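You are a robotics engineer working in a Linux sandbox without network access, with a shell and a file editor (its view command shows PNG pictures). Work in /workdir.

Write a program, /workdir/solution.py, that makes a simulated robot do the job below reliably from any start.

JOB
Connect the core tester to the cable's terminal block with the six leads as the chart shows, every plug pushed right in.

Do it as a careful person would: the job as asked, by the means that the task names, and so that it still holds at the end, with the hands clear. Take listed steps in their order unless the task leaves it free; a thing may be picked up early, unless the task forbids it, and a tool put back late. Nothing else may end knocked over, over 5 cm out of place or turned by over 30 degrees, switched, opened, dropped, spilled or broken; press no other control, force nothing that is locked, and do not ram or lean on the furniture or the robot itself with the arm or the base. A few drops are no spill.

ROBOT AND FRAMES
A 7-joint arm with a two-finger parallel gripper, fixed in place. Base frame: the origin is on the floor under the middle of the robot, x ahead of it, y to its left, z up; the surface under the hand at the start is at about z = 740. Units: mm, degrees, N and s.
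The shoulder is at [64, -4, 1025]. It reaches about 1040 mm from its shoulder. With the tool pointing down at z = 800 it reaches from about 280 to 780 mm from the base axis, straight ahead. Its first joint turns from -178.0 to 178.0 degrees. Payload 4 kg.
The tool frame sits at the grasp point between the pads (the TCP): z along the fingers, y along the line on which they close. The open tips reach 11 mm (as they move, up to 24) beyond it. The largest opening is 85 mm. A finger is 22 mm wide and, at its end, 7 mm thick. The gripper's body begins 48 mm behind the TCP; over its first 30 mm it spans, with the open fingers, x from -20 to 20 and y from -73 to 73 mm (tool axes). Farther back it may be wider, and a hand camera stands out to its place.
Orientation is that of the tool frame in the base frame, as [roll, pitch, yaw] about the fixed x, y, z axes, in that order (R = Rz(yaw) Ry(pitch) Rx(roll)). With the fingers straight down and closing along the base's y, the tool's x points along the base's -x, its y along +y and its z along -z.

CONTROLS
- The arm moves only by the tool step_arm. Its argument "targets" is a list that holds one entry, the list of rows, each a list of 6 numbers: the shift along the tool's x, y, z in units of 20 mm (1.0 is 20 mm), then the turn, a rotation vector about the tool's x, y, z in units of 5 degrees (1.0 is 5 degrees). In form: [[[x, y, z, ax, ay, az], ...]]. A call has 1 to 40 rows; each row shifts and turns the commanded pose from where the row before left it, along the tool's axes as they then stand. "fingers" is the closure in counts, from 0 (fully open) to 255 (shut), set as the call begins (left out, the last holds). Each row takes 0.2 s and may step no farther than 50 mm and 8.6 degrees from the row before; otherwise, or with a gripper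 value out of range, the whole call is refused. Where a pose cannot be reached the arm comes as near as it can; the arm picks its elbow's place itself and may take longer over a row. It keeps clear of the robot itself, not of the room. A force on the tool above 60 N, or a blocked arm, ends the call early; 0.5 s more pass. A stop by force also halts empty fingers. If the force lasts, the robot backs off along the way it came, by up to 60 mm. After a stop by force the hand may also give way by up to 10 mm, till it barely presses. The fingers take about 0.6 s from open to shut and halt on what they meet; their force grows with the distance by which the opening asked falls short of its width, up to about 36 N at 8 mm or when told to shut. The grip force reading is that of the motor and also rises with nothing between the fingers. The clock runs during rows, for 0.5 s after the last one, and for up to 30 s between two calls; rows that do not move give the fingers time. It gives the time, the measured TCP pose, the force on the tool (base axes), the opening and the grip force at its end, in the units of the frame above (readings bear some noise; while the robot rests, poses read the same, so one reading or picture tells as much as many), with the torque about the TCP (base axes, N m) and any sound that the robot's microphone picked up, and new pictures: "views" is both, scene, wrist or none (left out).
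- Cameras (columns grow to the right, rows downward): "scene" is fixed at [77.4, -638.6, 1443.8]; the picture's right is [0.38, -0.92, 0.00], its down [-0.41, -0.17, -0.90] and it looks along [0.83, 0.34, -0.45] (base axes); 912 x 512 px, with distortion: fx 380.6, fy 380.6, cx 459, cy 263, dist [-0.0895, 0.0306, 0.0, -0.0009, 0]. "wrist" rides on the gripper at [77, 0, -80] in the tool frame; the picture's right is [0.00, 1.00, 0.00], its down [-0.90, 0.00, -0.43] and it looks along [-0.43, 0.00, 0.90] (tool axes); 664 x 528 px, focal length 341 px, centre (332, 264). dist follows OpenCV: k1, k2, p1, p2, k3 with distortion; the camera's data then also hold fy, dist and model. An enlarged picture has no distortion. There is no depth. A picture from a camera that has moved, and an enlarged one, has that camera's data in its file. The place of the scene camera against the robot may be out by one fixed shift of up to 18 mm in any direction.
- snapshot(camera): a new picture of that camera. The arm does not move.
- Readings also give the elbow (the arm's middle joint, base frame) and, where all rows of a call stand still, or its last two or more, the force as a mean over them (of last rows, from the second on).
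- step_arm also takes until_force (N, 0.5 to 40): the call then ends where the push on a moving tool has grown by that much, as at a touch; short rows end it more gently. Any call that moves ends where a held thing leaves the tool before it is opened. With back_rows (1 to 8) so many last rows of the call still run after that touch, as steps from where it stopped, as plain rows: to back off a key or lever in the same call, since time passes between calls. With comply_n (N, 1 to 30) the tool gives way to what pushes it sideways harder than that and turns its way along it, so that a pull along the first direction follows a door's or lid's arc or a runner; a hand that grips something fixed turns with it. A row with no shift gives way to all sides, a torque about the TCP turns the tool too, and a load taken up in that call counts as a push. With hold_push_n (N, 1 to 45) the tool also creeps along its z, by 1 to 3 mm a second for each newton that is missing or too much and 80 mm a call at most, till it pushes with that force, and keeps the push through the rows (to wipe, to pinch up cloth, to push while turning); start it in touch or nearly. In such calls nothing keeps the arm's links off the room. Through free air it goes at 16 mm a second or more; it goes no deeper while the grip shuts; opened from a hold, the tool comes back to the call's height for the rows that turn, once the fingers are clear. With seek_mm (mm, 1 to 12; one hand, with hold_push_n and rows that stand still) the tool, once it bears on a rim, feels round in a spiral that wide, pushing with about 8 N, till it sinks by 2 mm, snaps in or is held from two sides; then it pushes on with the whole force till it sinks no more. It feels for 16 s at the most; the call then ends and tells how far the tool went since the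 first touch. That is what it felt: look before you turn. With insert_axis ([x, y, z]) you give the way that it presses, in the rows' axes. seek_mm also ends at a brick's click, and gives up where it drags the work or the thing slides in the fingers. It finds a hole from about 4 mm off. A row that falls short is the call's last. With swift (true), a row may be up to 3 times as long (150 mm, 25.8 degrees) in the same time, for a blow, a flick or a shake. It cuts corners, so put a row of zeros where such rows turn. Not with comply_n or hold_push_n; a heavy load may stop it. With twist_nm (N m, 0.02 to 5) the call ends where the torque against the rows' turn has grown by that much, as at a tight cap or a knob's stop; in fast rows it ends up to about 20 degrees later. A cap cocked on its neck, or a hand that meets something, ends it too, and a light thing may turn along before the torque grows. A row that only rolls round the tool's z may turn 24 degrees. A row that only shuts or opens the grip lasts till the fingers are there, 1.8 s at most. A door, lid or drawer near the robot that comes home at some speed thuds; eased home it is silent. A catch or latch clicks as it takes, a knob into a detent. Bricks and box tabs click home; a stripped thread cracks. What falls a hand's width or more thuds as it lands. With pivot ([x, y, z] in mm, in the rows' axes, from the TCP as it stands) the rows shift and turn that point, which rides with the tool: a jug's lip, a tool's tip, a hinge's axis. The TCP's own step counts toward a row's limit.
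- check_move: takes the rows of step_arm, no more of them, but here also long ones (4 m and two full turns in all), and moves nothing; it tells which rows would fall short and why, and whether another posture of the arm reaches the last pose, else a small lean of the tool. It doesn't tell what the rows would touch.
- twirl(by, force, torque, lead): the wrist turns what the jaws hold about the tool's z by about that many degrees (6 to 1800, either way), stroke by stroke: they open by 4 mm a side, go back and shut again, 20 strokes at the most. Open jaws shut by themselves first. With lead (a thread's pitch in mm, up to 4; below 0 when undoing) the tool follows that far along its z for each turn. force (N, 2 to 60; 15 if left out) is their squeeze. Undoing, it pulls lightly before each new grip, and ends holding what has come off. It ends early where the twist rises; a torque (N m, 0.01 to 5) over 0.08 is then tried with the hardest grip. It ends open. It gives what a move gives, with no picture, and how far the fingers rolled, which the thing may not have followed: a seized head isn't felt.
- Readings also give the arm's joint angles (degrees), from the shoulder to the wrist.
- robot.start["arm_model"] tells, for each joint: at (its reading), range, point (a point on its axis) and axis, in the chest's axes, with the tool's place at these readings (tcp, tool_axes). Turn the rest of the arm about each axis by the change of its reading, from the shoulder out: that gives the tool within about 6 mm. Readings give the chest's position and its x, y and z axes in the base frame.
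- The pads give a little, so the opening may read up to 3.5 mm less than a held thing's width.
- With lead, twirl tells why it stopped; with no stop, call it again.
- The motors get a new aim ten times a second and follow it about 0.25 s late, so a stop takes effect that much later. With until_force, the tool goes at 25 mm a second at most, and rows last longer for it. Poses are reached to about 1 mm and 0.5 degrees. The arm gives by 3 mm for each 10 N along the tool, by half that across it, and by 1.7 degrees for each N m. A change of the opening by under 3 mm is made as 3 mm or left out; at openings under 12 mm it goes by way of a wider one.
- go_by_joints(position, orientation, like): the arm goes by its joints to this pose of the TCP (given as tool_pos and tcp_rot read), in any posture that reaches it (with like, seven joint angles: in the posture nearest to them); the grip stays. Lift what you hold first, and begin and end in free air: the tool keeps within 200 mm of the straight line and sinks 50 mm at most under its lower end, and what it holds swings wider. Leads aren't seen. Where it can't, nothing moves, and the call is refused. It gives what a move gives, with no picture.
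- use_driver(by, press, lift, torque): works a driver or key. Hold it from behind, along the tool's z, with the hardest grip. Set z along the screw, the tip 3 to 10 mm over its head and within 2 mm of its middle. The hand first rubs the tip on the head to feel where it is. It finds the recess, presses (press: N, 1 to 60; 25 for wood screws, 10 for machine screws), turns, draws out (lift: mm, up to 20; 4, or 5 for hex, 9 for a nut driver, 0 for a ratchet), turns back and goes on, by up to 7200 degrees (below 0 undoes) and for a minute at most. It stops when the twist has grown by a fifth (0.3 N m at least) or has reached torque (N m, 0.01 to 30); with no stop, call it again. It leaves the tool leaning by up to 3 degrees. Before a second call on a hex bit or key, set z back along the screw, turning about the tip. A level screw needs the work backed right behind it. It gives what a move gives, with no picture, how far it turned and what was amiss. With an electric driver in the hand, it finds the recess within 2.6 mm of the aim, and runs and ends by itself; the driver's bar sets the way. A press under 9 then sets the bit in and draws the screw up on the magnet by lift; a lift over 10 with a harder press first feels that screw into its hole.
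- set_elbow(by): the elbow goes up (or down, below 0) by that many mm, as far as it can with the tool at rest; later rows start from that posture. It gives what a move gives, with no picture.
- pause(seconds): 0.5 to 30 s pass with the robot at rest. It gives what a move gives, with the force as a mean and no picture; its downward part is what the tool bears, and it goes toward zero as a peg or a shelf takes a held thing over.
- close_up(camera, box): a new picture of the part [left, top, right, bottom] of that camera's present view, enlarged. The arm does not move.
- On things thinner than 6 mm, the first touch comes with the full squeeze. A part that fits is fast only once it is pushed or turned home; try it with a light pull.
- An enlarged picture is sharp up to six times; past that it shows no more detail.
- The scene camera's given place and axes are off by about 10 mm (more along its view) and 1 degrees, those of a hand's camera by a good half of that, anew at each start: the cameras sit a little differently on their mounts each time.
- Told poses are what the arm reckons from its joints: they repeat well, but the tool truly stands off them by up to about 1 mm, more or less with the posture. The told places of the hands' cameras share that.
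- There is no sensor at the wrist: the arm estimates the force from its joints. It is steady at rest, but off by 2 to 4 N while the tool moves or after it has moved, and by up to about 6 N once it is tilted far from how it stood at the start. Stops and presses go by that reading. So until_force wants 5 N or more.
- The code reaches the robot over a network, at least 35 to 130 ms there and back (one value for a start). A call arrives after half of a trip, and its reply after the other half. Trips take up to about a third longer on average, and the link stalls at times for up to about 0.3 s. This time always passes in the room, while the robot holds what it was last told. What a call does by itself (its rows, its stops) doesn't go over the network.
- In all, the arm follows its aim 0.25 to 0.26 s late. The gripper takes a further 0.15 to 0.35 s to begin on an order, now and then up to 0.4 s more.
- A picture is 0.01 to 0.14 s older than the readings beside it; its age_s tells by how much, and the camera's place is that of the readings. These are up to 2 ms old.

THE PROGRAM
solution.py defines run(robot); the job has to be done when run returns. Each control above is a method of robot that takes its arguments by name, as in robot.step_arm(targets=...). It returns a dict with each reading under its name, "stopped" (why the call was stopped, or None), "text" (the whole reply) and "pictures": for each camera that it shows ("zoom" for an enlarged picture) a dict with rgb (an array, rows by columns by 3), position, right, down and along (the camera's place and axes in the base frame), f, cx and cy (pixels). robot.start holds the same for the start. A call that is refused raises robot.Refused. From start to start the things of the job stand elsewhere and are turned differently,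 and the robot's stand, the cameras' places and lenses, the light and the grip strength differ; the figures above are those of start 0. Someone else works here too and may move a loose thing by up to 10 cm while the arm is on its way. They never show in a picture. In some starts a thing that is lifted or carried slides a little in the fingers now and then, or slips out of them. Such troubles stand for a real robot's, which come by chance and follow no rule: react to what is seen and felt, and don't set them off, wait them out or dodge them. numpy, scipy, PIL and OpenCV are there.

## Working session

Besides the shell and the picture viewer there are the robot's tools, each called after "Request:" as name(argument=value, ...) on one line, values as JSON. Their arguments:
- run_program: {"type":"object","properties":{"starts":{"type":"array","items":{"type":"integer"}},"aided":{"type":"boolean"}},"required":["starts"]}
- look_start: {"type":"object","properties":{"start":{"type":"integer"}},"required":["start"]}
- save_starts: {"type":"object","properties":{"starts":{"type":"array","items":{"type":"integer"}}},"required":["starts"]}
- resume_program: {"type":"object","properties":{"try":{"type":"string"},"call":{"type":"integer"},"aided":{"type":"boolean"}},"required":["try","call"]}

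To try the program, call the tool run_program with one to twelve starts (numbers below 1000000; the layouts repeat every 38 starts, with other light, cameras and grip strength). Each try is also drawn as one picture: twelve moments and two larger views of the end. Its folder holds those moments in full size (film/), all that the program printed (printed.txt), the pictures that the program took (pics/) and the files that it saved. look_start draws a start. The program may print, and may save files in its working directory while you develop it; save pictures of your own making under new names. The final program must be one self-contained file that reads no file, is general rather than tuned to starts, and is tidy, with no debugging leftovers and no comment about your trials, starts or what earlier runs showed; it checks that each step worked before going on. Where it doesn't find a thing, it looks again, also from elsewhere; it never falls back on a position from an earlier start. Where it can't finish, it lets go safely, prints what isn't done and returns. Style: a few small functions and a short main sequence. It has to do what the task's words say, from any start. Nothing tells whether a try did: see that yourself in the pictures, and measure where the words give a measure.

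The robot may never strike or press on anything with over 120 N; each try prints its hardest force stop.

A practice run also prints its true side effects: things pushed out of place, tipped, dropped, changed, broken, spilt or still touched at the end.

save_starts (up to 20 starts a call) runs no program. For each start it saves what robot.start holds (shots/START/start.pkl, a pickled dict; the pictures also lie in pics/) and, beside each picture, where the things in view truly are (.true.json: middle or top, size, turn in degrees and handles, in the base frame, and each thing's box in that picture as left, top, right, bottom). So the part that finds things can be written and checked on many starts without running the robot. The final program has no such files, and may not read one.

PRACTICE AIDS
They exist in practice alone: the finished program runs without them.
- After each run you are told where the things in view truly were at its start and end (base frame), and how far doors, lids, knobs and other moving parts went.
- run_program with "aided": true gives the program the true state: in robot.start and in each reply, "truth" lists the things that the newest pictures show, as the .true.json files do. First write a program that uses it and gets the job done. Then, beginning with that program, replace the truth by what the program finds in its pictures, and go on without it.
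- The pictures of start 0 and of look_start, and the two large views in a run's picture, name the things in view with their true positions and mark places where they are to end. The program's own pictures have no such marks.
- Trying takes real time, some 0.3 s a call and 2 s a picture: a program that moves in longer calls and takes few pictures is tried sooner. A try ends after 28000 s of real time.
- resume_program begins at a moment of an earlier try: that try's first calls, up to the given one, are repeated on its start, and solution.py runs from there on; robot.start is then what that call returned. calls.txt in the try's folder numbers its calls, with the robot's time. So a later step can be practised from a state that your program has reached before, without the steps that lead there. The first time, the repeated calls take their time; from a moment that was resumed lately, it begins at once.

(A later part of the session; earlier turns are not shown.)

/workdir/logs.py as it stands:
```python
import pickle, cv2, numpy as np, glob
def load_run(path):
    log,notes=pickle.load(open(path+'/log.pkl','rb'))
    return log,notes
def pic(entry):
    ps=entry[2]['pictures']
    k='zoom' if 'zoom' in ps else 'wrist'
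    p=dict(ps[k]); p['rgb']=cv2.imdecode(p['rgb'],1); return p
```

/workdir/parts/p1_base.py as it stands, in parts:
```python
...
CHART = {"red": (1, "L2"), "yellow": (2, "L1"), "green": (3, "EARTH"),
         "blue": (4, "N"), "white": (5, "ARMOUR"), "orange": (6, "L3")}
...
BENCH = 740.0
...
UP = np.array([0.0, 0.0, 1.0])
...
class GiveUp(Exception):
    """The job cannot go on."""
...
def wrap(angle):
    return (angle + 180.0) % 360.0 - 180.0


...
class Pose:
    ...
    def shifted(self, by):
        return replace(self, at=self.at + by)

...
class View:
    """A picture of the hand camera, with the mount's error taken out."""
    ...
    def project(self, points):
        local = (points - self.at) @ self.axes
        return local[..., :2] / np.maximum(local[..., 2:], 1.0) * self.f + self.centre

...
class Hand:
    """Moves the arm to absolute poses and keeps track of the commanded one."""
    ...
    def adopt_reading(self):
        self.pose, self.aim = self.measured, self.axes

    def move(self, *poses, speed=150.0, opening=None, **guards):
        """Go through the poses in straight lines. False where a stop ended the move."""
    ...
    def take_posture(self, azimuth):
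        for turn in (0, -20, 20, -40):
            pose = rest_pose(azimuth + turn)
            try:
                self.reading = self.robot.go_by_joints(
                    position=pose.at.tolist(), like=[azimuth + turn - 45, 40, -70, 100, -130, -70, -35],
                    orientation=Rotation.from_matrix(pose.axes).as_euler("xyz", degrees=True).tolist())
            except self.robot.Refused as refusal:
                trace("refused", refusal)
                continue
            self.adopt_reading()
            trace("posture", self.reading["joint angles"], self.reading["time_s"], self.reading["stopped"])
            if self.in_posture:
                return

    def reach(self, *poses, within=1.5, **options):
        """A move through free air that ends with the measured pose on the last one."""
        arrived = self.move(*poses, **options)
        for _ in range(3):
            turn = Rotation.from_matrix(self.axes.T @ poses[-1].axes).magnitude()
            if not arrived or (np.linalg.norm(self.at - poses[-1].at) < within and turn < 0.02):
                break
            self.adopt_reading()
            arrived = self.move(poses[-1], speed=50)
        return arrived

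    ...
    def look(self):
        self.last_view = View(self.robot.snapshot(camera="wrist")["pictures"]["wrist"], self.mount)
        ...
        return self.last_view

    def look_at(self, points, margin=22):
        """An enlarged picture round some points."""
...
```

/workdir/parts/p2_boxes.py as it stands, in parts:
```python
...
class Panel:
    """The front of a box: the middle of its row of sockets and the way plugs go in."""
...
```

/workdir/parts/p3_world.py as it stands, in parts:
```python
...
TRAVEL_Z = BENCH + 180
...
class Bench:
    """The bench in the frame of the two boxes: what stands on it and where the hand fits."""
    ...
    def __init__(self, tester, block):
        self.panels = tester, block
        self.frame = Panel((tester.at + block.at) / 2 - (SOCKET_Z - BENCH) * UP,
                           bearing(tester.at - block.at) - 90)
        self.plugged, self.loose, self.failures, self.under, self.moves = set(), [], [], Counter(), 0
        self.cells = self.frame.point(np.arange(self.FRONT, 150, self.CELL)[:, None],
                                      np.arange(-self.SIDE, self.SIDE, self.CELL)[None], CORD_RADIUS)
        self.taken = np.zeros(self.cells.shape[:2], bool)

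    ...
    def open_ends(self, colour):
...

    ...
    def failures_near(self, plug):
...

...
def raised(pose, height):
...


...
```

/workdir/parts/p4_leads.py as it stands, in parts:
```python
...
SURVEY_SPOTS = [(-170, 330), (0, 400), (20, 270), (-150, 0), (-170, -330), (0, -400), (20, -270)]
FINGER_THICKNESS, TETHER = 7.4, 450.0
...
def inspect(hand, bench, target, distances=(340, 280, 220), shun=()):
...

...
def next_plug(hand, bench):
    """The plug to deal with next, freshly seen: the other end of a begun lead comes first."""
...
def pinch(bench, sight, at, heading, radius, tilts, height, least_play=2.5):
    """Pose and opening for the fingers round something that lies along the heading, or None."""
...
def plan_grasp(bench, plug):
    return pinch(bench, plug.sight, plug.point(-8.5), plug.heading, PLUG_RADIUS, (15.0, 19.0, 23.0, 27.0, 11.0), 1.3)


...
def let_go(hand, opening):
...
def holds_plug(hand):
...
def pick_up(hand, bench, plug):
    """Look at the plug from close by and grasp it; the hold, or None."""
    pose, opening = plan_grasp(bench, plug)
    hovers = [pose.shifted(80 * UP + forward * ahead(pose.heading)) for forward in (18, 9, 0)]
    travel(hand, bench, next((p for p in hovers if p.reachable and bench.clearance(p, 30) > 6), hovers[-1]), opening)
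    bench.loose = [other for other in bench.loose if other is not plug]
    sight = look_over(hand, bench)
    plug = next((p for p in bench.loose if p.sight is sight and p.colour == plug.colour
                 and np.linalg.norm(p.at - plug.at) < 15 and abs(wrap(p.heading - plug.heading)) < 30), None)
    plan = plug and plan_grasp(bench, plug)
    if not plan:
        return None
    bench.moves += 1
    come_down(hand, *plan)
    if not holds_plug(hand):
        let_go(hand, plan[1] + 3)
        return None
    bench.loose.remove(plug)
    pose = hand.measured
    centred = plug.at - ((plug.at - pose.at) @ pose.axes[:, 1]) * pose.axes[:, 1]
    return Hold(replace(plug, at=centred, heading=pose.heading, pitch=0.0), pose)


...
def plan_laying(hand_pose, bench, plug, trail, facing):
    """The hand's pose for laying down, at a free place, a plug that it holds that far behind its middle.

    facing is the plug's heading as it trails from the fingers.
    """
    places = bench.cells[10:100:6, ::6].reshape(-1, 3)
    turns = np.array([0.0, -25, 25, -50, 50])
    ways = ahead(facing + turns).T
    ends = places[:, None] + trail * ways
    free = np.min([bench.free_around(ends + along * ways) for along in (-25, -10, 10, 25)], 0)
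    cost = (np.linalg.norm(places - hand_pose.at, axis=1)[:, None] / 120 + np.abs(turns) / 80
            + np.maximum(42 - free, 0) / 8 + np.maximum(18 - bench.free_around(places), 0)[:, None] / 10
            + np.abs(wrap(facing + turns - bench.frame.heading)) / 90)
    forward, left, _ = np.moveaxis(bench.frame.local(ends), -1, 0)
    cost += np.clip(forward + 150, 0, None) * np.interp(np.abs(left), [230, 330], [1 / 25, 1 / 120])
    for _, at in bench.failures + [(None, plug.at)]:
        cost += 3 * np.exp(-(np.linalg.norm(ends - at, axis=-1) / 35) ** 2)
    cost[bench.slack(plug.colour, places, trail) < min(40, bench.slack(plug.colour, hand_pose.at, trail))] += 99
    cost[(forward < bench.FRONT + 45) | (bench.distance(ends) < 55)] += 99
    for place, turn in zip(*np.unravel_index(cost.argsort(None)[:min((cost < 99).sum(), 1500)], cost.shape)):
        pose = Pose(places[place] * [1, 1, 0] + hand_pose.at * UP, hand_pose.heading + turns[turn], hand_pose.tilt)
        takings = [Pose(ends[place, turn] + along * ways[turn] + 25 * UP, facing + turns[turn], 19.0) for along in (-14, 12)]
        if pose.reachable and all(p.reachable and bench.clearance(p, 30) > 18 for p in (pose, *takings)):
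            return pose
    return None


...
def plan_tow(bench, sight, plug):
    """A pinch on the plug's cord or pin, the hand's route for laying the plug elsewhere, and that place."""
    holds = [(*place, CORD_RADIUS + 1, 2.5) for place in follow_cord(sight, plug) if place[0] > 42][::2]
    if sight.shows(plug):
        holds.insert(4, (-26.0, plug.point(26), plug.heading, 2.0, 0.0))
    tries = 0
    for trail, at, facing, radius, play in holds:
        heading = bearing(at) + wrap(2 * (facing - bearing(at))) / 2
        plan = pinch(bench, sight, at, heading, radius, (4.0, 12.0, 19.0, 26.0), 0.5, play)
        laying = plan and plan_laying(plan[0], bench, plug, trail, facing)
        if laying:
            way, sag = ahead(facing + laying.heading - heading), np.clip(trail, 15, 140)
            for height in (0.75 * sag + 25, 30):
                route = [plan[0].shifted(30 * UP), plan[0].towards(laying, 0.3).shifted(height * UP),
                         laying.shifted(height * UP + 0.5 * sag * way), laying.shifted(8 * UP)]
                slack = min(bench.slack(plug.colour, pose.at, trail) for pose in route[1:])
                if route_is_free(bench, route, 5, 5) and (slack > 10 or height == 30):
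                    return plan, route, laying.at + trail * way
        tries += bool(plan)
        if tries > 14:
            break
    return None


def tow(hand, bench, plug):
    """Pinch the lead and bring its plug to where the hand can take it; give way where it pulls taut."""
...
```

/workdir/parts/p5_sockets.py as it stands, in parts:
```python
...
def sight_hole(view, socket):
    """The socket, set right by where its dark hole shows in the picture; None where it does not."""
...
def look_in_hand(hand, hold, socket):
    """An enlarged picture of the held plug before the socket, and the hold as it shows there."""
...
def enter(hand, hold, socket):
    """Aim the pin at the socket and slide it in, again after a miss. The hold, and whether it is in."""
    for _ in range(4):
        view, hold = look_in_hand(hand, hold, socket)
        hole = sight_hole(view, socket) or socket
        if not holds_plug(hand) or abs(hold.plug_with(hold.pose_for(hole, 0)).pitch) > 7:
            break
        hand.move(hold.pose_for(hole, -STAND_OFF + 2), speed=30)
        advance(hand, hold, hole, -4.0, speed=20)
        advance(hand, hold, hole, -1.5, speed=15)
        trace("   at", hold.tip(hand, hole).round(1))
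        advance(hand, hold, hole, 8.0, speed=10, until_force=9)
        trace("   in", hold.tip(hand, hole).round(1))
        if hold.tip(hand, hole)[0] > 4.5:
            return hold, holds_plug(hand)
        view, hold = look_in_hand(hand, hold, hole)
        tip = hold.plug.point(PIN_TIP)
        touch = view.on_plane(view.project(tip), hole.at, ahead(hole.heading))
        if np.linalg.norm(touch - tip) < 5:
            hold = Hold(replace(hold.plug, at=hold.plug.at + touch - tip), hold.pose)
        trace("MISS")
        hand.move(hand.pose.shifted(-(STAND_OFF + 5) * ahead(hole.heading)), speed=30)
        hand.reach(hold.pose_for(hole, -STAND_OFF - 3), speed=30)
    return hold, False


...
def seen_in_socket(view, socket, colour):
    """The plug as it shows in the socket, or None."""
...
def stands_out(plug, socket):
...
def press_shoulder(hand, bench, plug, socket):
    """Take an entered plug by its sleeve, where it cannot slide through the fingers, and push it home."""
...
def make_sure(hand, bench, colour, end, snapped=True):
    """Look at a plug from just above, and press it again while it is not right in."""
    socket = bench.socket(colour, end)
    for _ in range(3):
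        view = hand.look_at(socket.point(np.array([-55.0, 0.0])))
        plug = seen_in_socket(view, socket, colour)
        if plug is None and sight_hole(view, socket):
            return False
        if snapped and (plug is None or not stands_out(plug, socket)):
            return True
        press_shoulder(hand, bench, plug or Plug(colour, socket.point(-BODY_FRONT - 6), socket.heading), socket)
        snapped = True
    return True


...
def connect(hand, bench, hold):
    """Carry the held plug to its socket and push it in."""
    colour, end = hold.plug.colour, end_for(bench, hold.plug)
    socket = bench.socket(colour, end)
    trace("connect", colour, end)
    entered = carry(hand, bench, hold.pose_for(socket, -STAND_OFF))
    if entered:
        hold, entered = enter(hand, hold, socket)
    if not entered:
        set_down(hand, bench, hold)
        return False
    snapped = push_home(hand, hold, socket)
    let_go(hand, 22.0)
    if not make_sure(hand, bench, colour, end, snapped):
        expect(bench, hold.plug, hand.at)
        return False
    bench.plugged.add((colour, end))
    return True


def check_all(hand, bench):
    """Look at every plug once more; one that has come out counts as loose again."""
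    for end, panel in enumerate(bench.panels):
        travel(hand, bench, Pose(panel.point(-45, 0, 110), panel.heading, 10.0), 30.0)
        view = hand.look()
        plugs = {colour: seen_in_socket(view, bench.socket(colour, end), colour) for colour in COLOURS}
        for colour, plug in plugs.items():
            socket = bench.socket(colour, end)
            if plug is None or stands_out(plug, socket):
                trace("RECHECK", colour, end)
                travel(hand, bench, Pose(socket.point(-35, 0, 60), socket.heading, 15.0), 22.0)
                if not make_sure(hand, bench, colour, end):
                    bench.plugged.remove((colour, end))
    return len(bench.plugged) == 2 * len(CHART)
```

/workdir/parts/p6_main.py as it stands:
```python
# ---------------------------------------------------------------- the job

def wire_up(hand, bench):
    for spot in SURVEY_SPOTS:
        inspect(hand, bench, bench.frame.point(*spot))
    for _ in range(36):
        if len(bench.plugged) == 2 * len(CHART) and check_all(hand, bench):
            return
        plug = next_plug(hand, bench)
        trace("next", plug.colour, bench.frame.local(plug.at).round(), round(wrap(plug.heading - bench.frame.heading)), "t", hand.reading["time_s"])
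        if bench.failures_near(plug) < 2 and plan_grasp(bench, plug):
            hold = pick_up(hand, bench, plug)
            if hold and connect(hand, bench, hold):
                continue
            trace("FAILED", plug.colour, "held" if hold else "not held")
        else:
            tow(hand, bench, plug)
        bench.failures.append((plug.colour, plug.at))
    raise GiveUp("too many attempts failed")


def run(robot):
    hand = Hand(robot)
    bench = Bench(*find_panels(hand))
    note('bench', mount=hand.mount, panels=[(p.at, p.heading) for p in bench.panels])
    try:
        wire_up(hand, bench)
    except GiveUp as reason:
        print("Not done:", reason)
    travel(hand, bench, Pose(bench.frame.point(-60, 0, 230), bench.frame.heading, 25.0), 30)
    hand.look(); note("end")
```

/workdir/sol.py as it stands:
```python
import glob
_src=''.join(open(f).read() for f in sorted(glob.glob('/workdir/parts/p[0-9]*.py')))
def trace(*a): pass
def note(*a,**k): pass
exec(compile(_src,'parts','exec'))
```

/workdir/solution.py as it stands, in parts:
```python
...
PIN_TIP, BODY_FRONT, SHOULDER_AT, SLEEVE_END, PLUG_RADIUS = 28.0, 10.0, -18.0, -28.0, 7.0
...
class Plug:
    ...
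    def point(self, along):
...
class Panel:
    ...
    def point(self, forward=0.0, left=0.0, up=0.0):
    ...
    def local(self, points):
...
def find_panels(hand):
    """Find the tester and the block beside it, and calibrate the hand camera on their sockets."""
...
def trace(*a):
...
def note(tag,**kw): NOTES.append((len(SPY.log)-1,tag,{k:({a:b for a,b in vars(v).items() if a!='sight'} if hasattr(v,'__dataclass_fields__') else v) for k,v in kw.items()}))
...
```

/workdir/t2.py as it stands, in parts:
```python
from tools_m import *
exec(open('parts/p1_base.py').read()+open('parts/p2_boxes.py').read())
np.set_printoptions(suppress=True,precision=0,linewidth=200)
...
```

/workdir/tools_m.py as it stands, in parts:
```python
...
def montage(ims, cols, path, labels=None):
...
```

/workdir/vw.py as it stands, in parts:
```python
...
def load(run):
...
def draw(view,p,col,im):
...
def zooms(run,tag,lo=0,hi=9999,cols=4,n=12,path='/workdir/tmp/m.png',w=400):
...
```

```bash
cd /workdir && python3 - <<'E'
import re
def sub(f,a,b):
    s=open(f).read(); assert s.count(a)==1,(f,a,s.count(a)); open(f,'w').write(s.replace(a,b))
sub('parts/p1_base.py','''            except self.robot.Refused as refusal:
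                trace("refused", refusal)
''','''            except self.robot.Refused:
                trace("refused")
''')
sub('parts/p4_leads.py','''    return pinch(bench, plug.sight, plug.point(-8.5), plug.heading, PLUG_RADIUS, (15.0, 19.0, 23.0, 27.0, 11.0), 1.3)
''','''    """Pose and opening for taking the plug by its body, or None."""
    plans = (pinch(bench, plug.sight, plug.point(along), plug.heading, PLUG_RADIUS, (15.0, 19.0, 23.0, 27.0, 11.0), 1.3)
             for along in (-8.5, -4.5, -12.5))
    return next(filter(None, plans), None)
''')
sub('parts/p4_leads.py','''        holds.insert(4, (-26.0, plug.point(26), plug.heading, 2.0, 0.0))
''','''        holds.insert(sum(hold[0] < 80 for hold in holds), (-26.0, plug.point(26), plug.heading, 2.0, 0.0))
''')
sub('parts/p4_leads.py','''            for height in (0.75 * sag + 25, 30):
''','''            for height in (max(0.75 * sag + 25, 75), 30):
''')
sub('parts/p4_leads.py','''    for _, at in bench.failures + [(None, plug.at)]:
''','''    if len(bench.open_ends(plug.colour)) == 2:
        overhang = bench.FRONT - bench.frame.local(ends - TETHER / 2 * ways)[..., 0]
        cost += np.clip(overhang - 40, 0, None) / 20
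    for _, at in bench.failures + [(None, plug.at)]:
''')
sub('parts/p5_sockets.py','''    for _ in range(4):
        view, hold = look_in_hand(hand, hold, socket)
''','''    for _ in range(3):
        view, hold = look_in_hand(hand, hold, socket)
''')
sub('parts/p5_sockets.py','''    """Look at a plug from just above, and press it again while it is not right in."""
    socket = bench.socket(colour, end)
    for _ in range(3):
        view = hand.look_at(socket.point(np.array([-55.0, 0.0])))
        plug = seen_in_socket(view, socket, colour)
        if plug is None and sight_hole(view, socket):
            return False
        if snapped and (plug is None or not stands_out(plug, socket)):
            return True
        press_shoulder(hand, bench, plug or Plug(colour, socket.point(-BODY_FRONT - 6), socket.heading), socket)
        snapped = True
    return True
''','''    """Look at a plug from just above and press it again while it is not right in. False where it is gone."""
    socket = bench.socket(colour, end)
    bench.proud.discard((colour, end))
    for presses in range(3):
        view = hand.look_at(socket.point(np.array([-55.0, 0.0])))
        plug = seen_in_socket(view, socket, colour)
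        if plug is None and sight_hole(view, socket):
            return False
        if (snapped or presses) and not (plug and stands_out(plug, socket)):
            return True
        if presses < 2:
            press_shoulder(hand, bench, plug or Plug(colour, socket.point(-BODY_FRONT - 6), socket.heading), socket)
    bench.proud.add((colour, end))
    return True
''')
sub('parts/p5_sockets.py','''            if plug is None or stands_out(plug, socket):
''','''            if plug is None or stands_out(plug, socket) or (colour, end) in bench.proud:
''')
sub('parts/p3_world.py','''        self.plugged, self.loose, self.failures, self.under, self.moves = set(), [], [], Counter(), 0
''','''        self.plugged, self.proud = set(), set()
        self.loose, self.failures, self.under, self.moves = [], [], Counter(), 0
''')
open('parts/p6_main.py','w').write('''# ---------------------------------------------------------------- the job

def wire_up(hand, bench):
    """Plug in one end after the other; a plug that the hand cannot take is first towed clear."""
    for spot in SURVEY_SPOTS:
        inspect(hand, bench, bench.frame.point(*spot))
    for _ in range(60):
        plug = next_plug(hand, bench)
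        trace("next", plug.colour, bench.frame.local(plug.at).round(), round(wrap(plug.heading - bench.frame.heading)), "t", hand.reading["time_s"])
        if bench.failures_near(plug) >= 2 or not plan_grasp(bench, plug):
            tow(hand, bench, plug)
        elif (hold := pick_up(hand, bench, plug)) and connect(hand, bench, hold):
            if len(bench.plugged) == 2 * len(CHART) and check_all(hand, bench):
                return
            continue
        bench.failures.append((plug.colour, plug.at))
    raise GiveUp("too many attempts failed")


def withdraw(hand):
    """Lay down whatever is still held and lift the hand clear."""
    hand.adopt_reading()
    if 0.8 < hand.width < 16:
        hand.move(hand.pose.shifted((BENCH + 30 - hand.at[2]) * UP), speed=25, until_force=8)
        let_go(hand, 24.0)
    hand.move(raised(hand.pose, TRAVEL_Z + 40))
    hand.look(); note("end")


def report(done):
    for colour, (number, terminal) in CHART.items():
        for end, place in enumerate((f"socket {number} of the tester", f"terminal {terminal}")):
            if (colour, end) not in done:
                print(f"Not done: the {colour} lead is not right in {place}.")


def run(robot):
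    hand, bench = Hand(robot), None
    try:
        bench = Bench(*find_panels(hand))
        note('bench', mount=hand.mount, panels=[(p.at, p.heading) for p in bench.panels])
        wire_up(hand, bench)
    except (GiveUp, robot.Refused) as reason:
        print("Stopped:", reason)
    withdraw(hand)
    report(bench.plugged - bench.proud if bench else set())
''')
sub('parts/p4_leads.py','''    if not plan:
        return None
    bench.moves += 1
''','''    if not plan:
        trace("FAILED", "x", "lost sight")
        return None
    bench.moves += 1
''')
sub('parts/p4_leads.py','''    if not holds_plug(hand):
        let_go(hand, plan[1] + 3)
''','''    if not holds_plug(hand):
        trace("FAILED", plug.colour, "not held")
        let_go(hand, plan[1] + 3)
''')
sub('parts/p5_sockets.py','''    if not entered:
        set_down''','''    if not entered:
        trace("FAILED", colour, "held")
        set_down''')
sub('parts/p5_sockets.py','''    if not make_sure(hand, bench, colour, end, snapped):
''','''    if not make_sure(hand, bench, colour, end, snapped):
        trace("FAILED", colour, "gone")
''')
E
cat > fin.sh <<'E'
#!/bin/bash
cd /workdir
cat parts/p[0-9]*.py | grep -vE '^\s*(trace\(|note\(|hand\.look\(\); note)' > solution.py
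python3 -c "import ast;ast.parse(open('solution.py').read())" && wc -l solution.py && ! grep -nE 'trace\(|note\(' solution.py
E
chmod +x fin.sh; ./fin.sh; cat mk.sh; ls parts/p[0-9]*.py; ./mk.sh; grep -B12 -A16 '^PRESS' runs/014_start34/trace.txt | cut -c1-170
```

```text
1267 solution.py
#!/bin/bash
cd /workdir; cat parts/p[0-9]*.py $1 parts/dev.py > solution.py; python3 -m py_compile solution.py
parts/p1_base.py
parts/p25_plugs.py
parts/p2_boxes.py
parts/p3_world.py
parts/p4_leads.py
parts/p5_sockets.py
parts/p6_main.py
      #109 t152.8 n3 [407.4, 412.4, 804.7] [179.9, 15.3, -134.9] F [-2.6, -4.6, 1.2] w 13.6 J [27, 46, -38, 102, -125, -34, -52]
   push 12.5 3.2 1.0 0.0 -0.2
      #110 t154.0 n3 [409.0, 414.3, 805.0] [179.9, 15.0, -135.0] F [-3.5, -6.3, 0.5] w 13.6 J [27, 46, -38, 101, -126, -35, -51]
   push 14.9 5.0 0.0 -1.0 -0.5
      #111 t155.2 n3 [410.7, 415.8, 805.1] [179.7, 15.1, -135.1] F [-7.0, -9.9, 2.4] w 13.6 J [27, 46, -38, 101, -126, -35, -51] heard: snap
   push 17.2 10.0 0.0 1.0 -0.4
      #112 t156.3 n3 [410.6, 416.0, 805.2] [-179.7, 14.9, -135.0] F [-11.0, -14.8, 2.9] w 13.6 J [27, 46, -38, 101, -126, -36, -51]
   push 17.2 16.3 -1.0 2.0 -0.6
      #113 t157.5 n3 [410.5, 415.8, 805.0] [179.9, 15.3, -135.2] F [-1.2, -5.2, 3.4] w 13.6 J [27, 46, -38, 101, -126, -35, -51]
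      #114 t159.5 n4 [410.5, 415.9, 805.0] [179.9, 15.3, -135.2] F [1.9, -0.7, 0.2] w 22.0 J [27, 46, -38, 101, -126, -35, -51]
      #115 t160.9 n4 [404.4, 410.5, 842.5] [179.9, 15.3, -135.3] F [2.5, 0.0, 0.8] w 22.0 J [24, 42, -42, 101, -130, -39, -48]
   seat [-12.4   0.1   0.1] 0.91
PRESS orange
      #117 t162.0 n2 [404.4, 410.1, 868.5] [179.9, 15.3, -135.2] F [2.5, -0.2, -1.1] w 22.0 J [23, 40, -44, 100, -133, -42, -45]
      #118 t163.2 n3 [392.9, 399.9, 846.0] [179.8, 14.8, -134.7] F [1.1, 0.8, 0.4] w 19.1 J [23, 41, -43, 104, -130, -39, -48]
      #119 t164.2 n2 [394.7, 399.9, 848.8] [179.8, 14.8, -135.3] F [0.9, 1.0, -0.1] w 19.1 J [23, 41, -43, 103, -131, -39, -48]
      #120 t165.2 n2 [393.8, 400.2, 819.8] [179.9, 15.0, -135.3] F [1.1, 0.0, -0.2] w 19.1 J [26, 43, -39, 105, -127, -35, -52]
      #121 t166.8 n5 [394.9, 399.7, 803.5] [179.9, 15.0, -135.3] F [1.1, -0.5, 0.5] w 19.1 J [27, 44, -37, 106, -124, -33, -54]
      #122 t168.8 n4 [395.2, 399.7, 803.7] [179.9, 15.0, -135.3] F [1.3, -0.6, 0.5] w 6.7 J [27, 44, -37, 106, -124, -33, -54]
      #123 t170.0 n3 [395.1, 400.0, 803.8] [-180.0, 14.7, -135.3] F [-4.5, -7.1, 3.2] w 6.7 J [27, 44, -37, 105, -125, -34, -53]
   push 14.1 8.7 -1.0 3.0 -0.3
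      #124 t171.1 n3 [394.9, 400.2, 803.7] [-179.6, 14.6, -135.1] F [-8.6, -11.4, 2.2] w 6.7 J [27, 44, -37, 105, -125, -34, -54]
   push 14.1 14.6 -1.0 2.0 -0.4
      #125 t172.3 n3 [395.0, 400.1, 803.7] [-179.7, 14.6, -135.1] F [-12.3, -13.8, 2.5] w 6.7 J [27, 44, -37, 105, -125, -34, -53]
   push 14.1 18.9 0.0 2.0 -0.4
      #126 t173.5 n3 [394.9, 400.6, 804.4] [-179.5, 14.4, -135.0] F [-16.3, -17.7, 2.2] w 6.7 J [27, 45, -37, 104, -125, -34, -53]
   push 14.3 24.5 0.0 2.0 -0.6
      #127 t174.7 n3 [395.0, 400.6, 804.6] [-179.7, 14.3, -134.9] F [-21.2, -22.6, 3.1] w 6.7 J [27, 45, -38, 104, -125, -34, -53]
   push 14.3 31.4 0.0 3.0 -0.7
```

```bash
cd /workdir && mv parts/p6_main.py parts/p7_main.py && mv parts/p5_sockets.py parts/p6_sockets.py && mv parts/p4_leads.py parts/p5_leads.py && mv parts/p3_world.py parts/p4_world.py && mv parts/p25_plugs.py parts/p3_plugs.py && ./mk.sh; grep -A40 '^PRESS' runs/014_start34/trace.txt | tail -24| grep -v '#' | cut -c1-170; grep seat runs/014_start34/trace.txt | awk '{print $2,$3}' | tr '\n' ' '; python3 -c "
from vw import *
zooms('014_start34','seat',100,140,cols=4,n=8)"
```

```text
   push 17.3 34.4 -0.0 4.0 -0.3
   push 17.5 40.3 -0.0 6.0 -0.6
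   push 18.0 44.4 2.0 7.0 -1.0
   push 18.1 48.0 4.0 7.0 -1.5
   seat [-10.6   0.3   0.2] 0.85
   sees [('orange', -141.0, 247.0, 67, 0.73)]
next orange [-141.  247.    8.] 67 t 190.1
   sees [('orange', -140.0, 246.0, 67, 0.88)]
connect orange 0
[-10.6 -0.1 [-10.6 -0.2 [-12.4 0.1 [-10.6 0.3 [-10.7 -0.1 [-10.7 -0.2 [-10.5 -0.1 [-10.4 -0.1 [-10.2 -0. [-10.6 -0.1 [-10.9 -0.2 [-10.6 -0.3 [-10.4 -0.1 [-10.2 -0.3 [-10.5 -0.4 [-10.6 -0.5 [-12.1 -0.4 [-10.6 -0.4 [-10.9 -0.9 [-10.4 -0.4 [-11.2 0.1 [-12.1 0.4 [-10.6 -0.1 [-11. -0.3 [-10.4 0. [-10.9 0.1 [-10.2 0.1 
```

View /workdir/tmp/m.png

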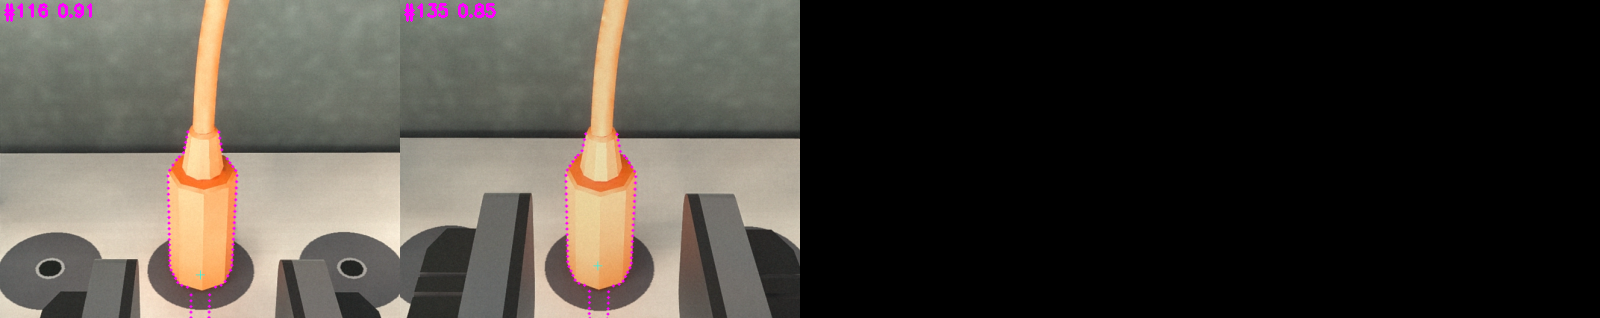

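```bash
cd /workdir && python3 - <<'E'
from vw import *
import glob
log,notes,bench,mount=load('014_start34')
for i in (116,135):
    print(i,[(t['name'],bench.socket('orange',1).local(np.array(t['centre'])).round(1)) for t in log[i][2].get('truth',[]) if 'orange' in t['name']], len(log[i][2].get('truth',[])))
# all seats vs truth
R=[]
for d in sorted(glob.glob('runs/014_*')):
    log,notes,bench,mount=load(d.split('/')[-1])
    T=[t for t in log[-1][2].get('truth',[]) if 'plug' in t['name']]
    for i,t,kw in notes:
        if t=='seat' and log[i][0]=='close_up':
            s=Panel(**kw['socket']); b=Plug(**kw['best'])
            tr=[s.local(np.array(x['centre'])) for x in log[i][2].get('truth',[]) if x['name']==b.colour+' plug']
            tr=[x for x in tr if np.hypot(*x[1:])<5]
            fin=[s.local(np.array(x['centre'])) for x in T]; fin=[x for x in fin if np.hypot(*x[1:])<5]
            R.append((s.local(b.at)[0],tr[0][0] if tr else np.nan,fin[0][0] if fin else np.nan,b.fit))
            if R[-1][0]<-11.3 or (tr and fin and abs(tr[0][0]-fin[0][0])>0.3): print(d[-7:],i,b.colour,np.round(R[-1],2))
R=np.array(R); print(len(R),np.nanpercentile(R[:,0]-R[:,1],[0,5,50,95,100]).round(2),np.isnan(R[:,1]).sum())
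E
```

```text
116 [('orange lead', array([-170.8,  125.2,  -33. ]))] 16
135 [('orange lead', array([-170.1,  124.5,  -33. ]))] 16
_start1 122 green [-10.26 -10.26  -9.55   0.91]
_start1 313 blue [-10.47  -9.57 -10.27   0.89]
_start1 379 yellow [-11.04 -10.58  -9.87   0.94]
start16 113 green [-10.19 -10.67  -9.96   0.79]
start34 116 orange [-12.43    nan    nan   0.91]
_start4 166 white [-10.08  -8.98  -8.27   0.9 ]
_start4 203 white [-10.72  -9.12  -8.41   0.86]
_start7 109 red [-10.54  -8.82  -9.52   0.75]
_start7 275 blue [-10.28  -8.66  -9.36   0.74]
_start7 382 yellow [-10.1   -8.51  -9.22   0.87]
_start9 224 white [-10.23  -8.8   -9.5    0.87]
152 [-1.73 -1.53 -0.64  0.01  0.92] 26
```

```bash
cd /workdir && python3 - <<'E'
from vw import *
log,notes,bench,mount=load('014_start34')
s=bench.socket('orange',1); ims=[]
for i in (116,135):
    v=View(pic(log[i]),mount); im=v.rgb.copy()
    draw(v,Plug('orange',s.point(-10),s.heading,roll=22),(255,0,255),im)
    a=np.radians(np.arange(0,360,6))
    for q in v.project(s.point(left=11.5*np.cos(a),up=11.5*np.sin(a))): cv2.circle(im,(int(q[0]),int(q[1])),1,(0,255,0),-1)
    print(s.local(v.at).round(1),im.shape,log[i][2]['pictures']['zoom'].get('age_s'))
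    ims.append(im)
montage(ims,2,'tmp/m.png',['a','b'])
E
```

```text
[-127.9   -2.8  118.1] (528, 664, 3) 0.12
[-143.7   -3.1  119.1] (528, 664, 3) 0.118
```

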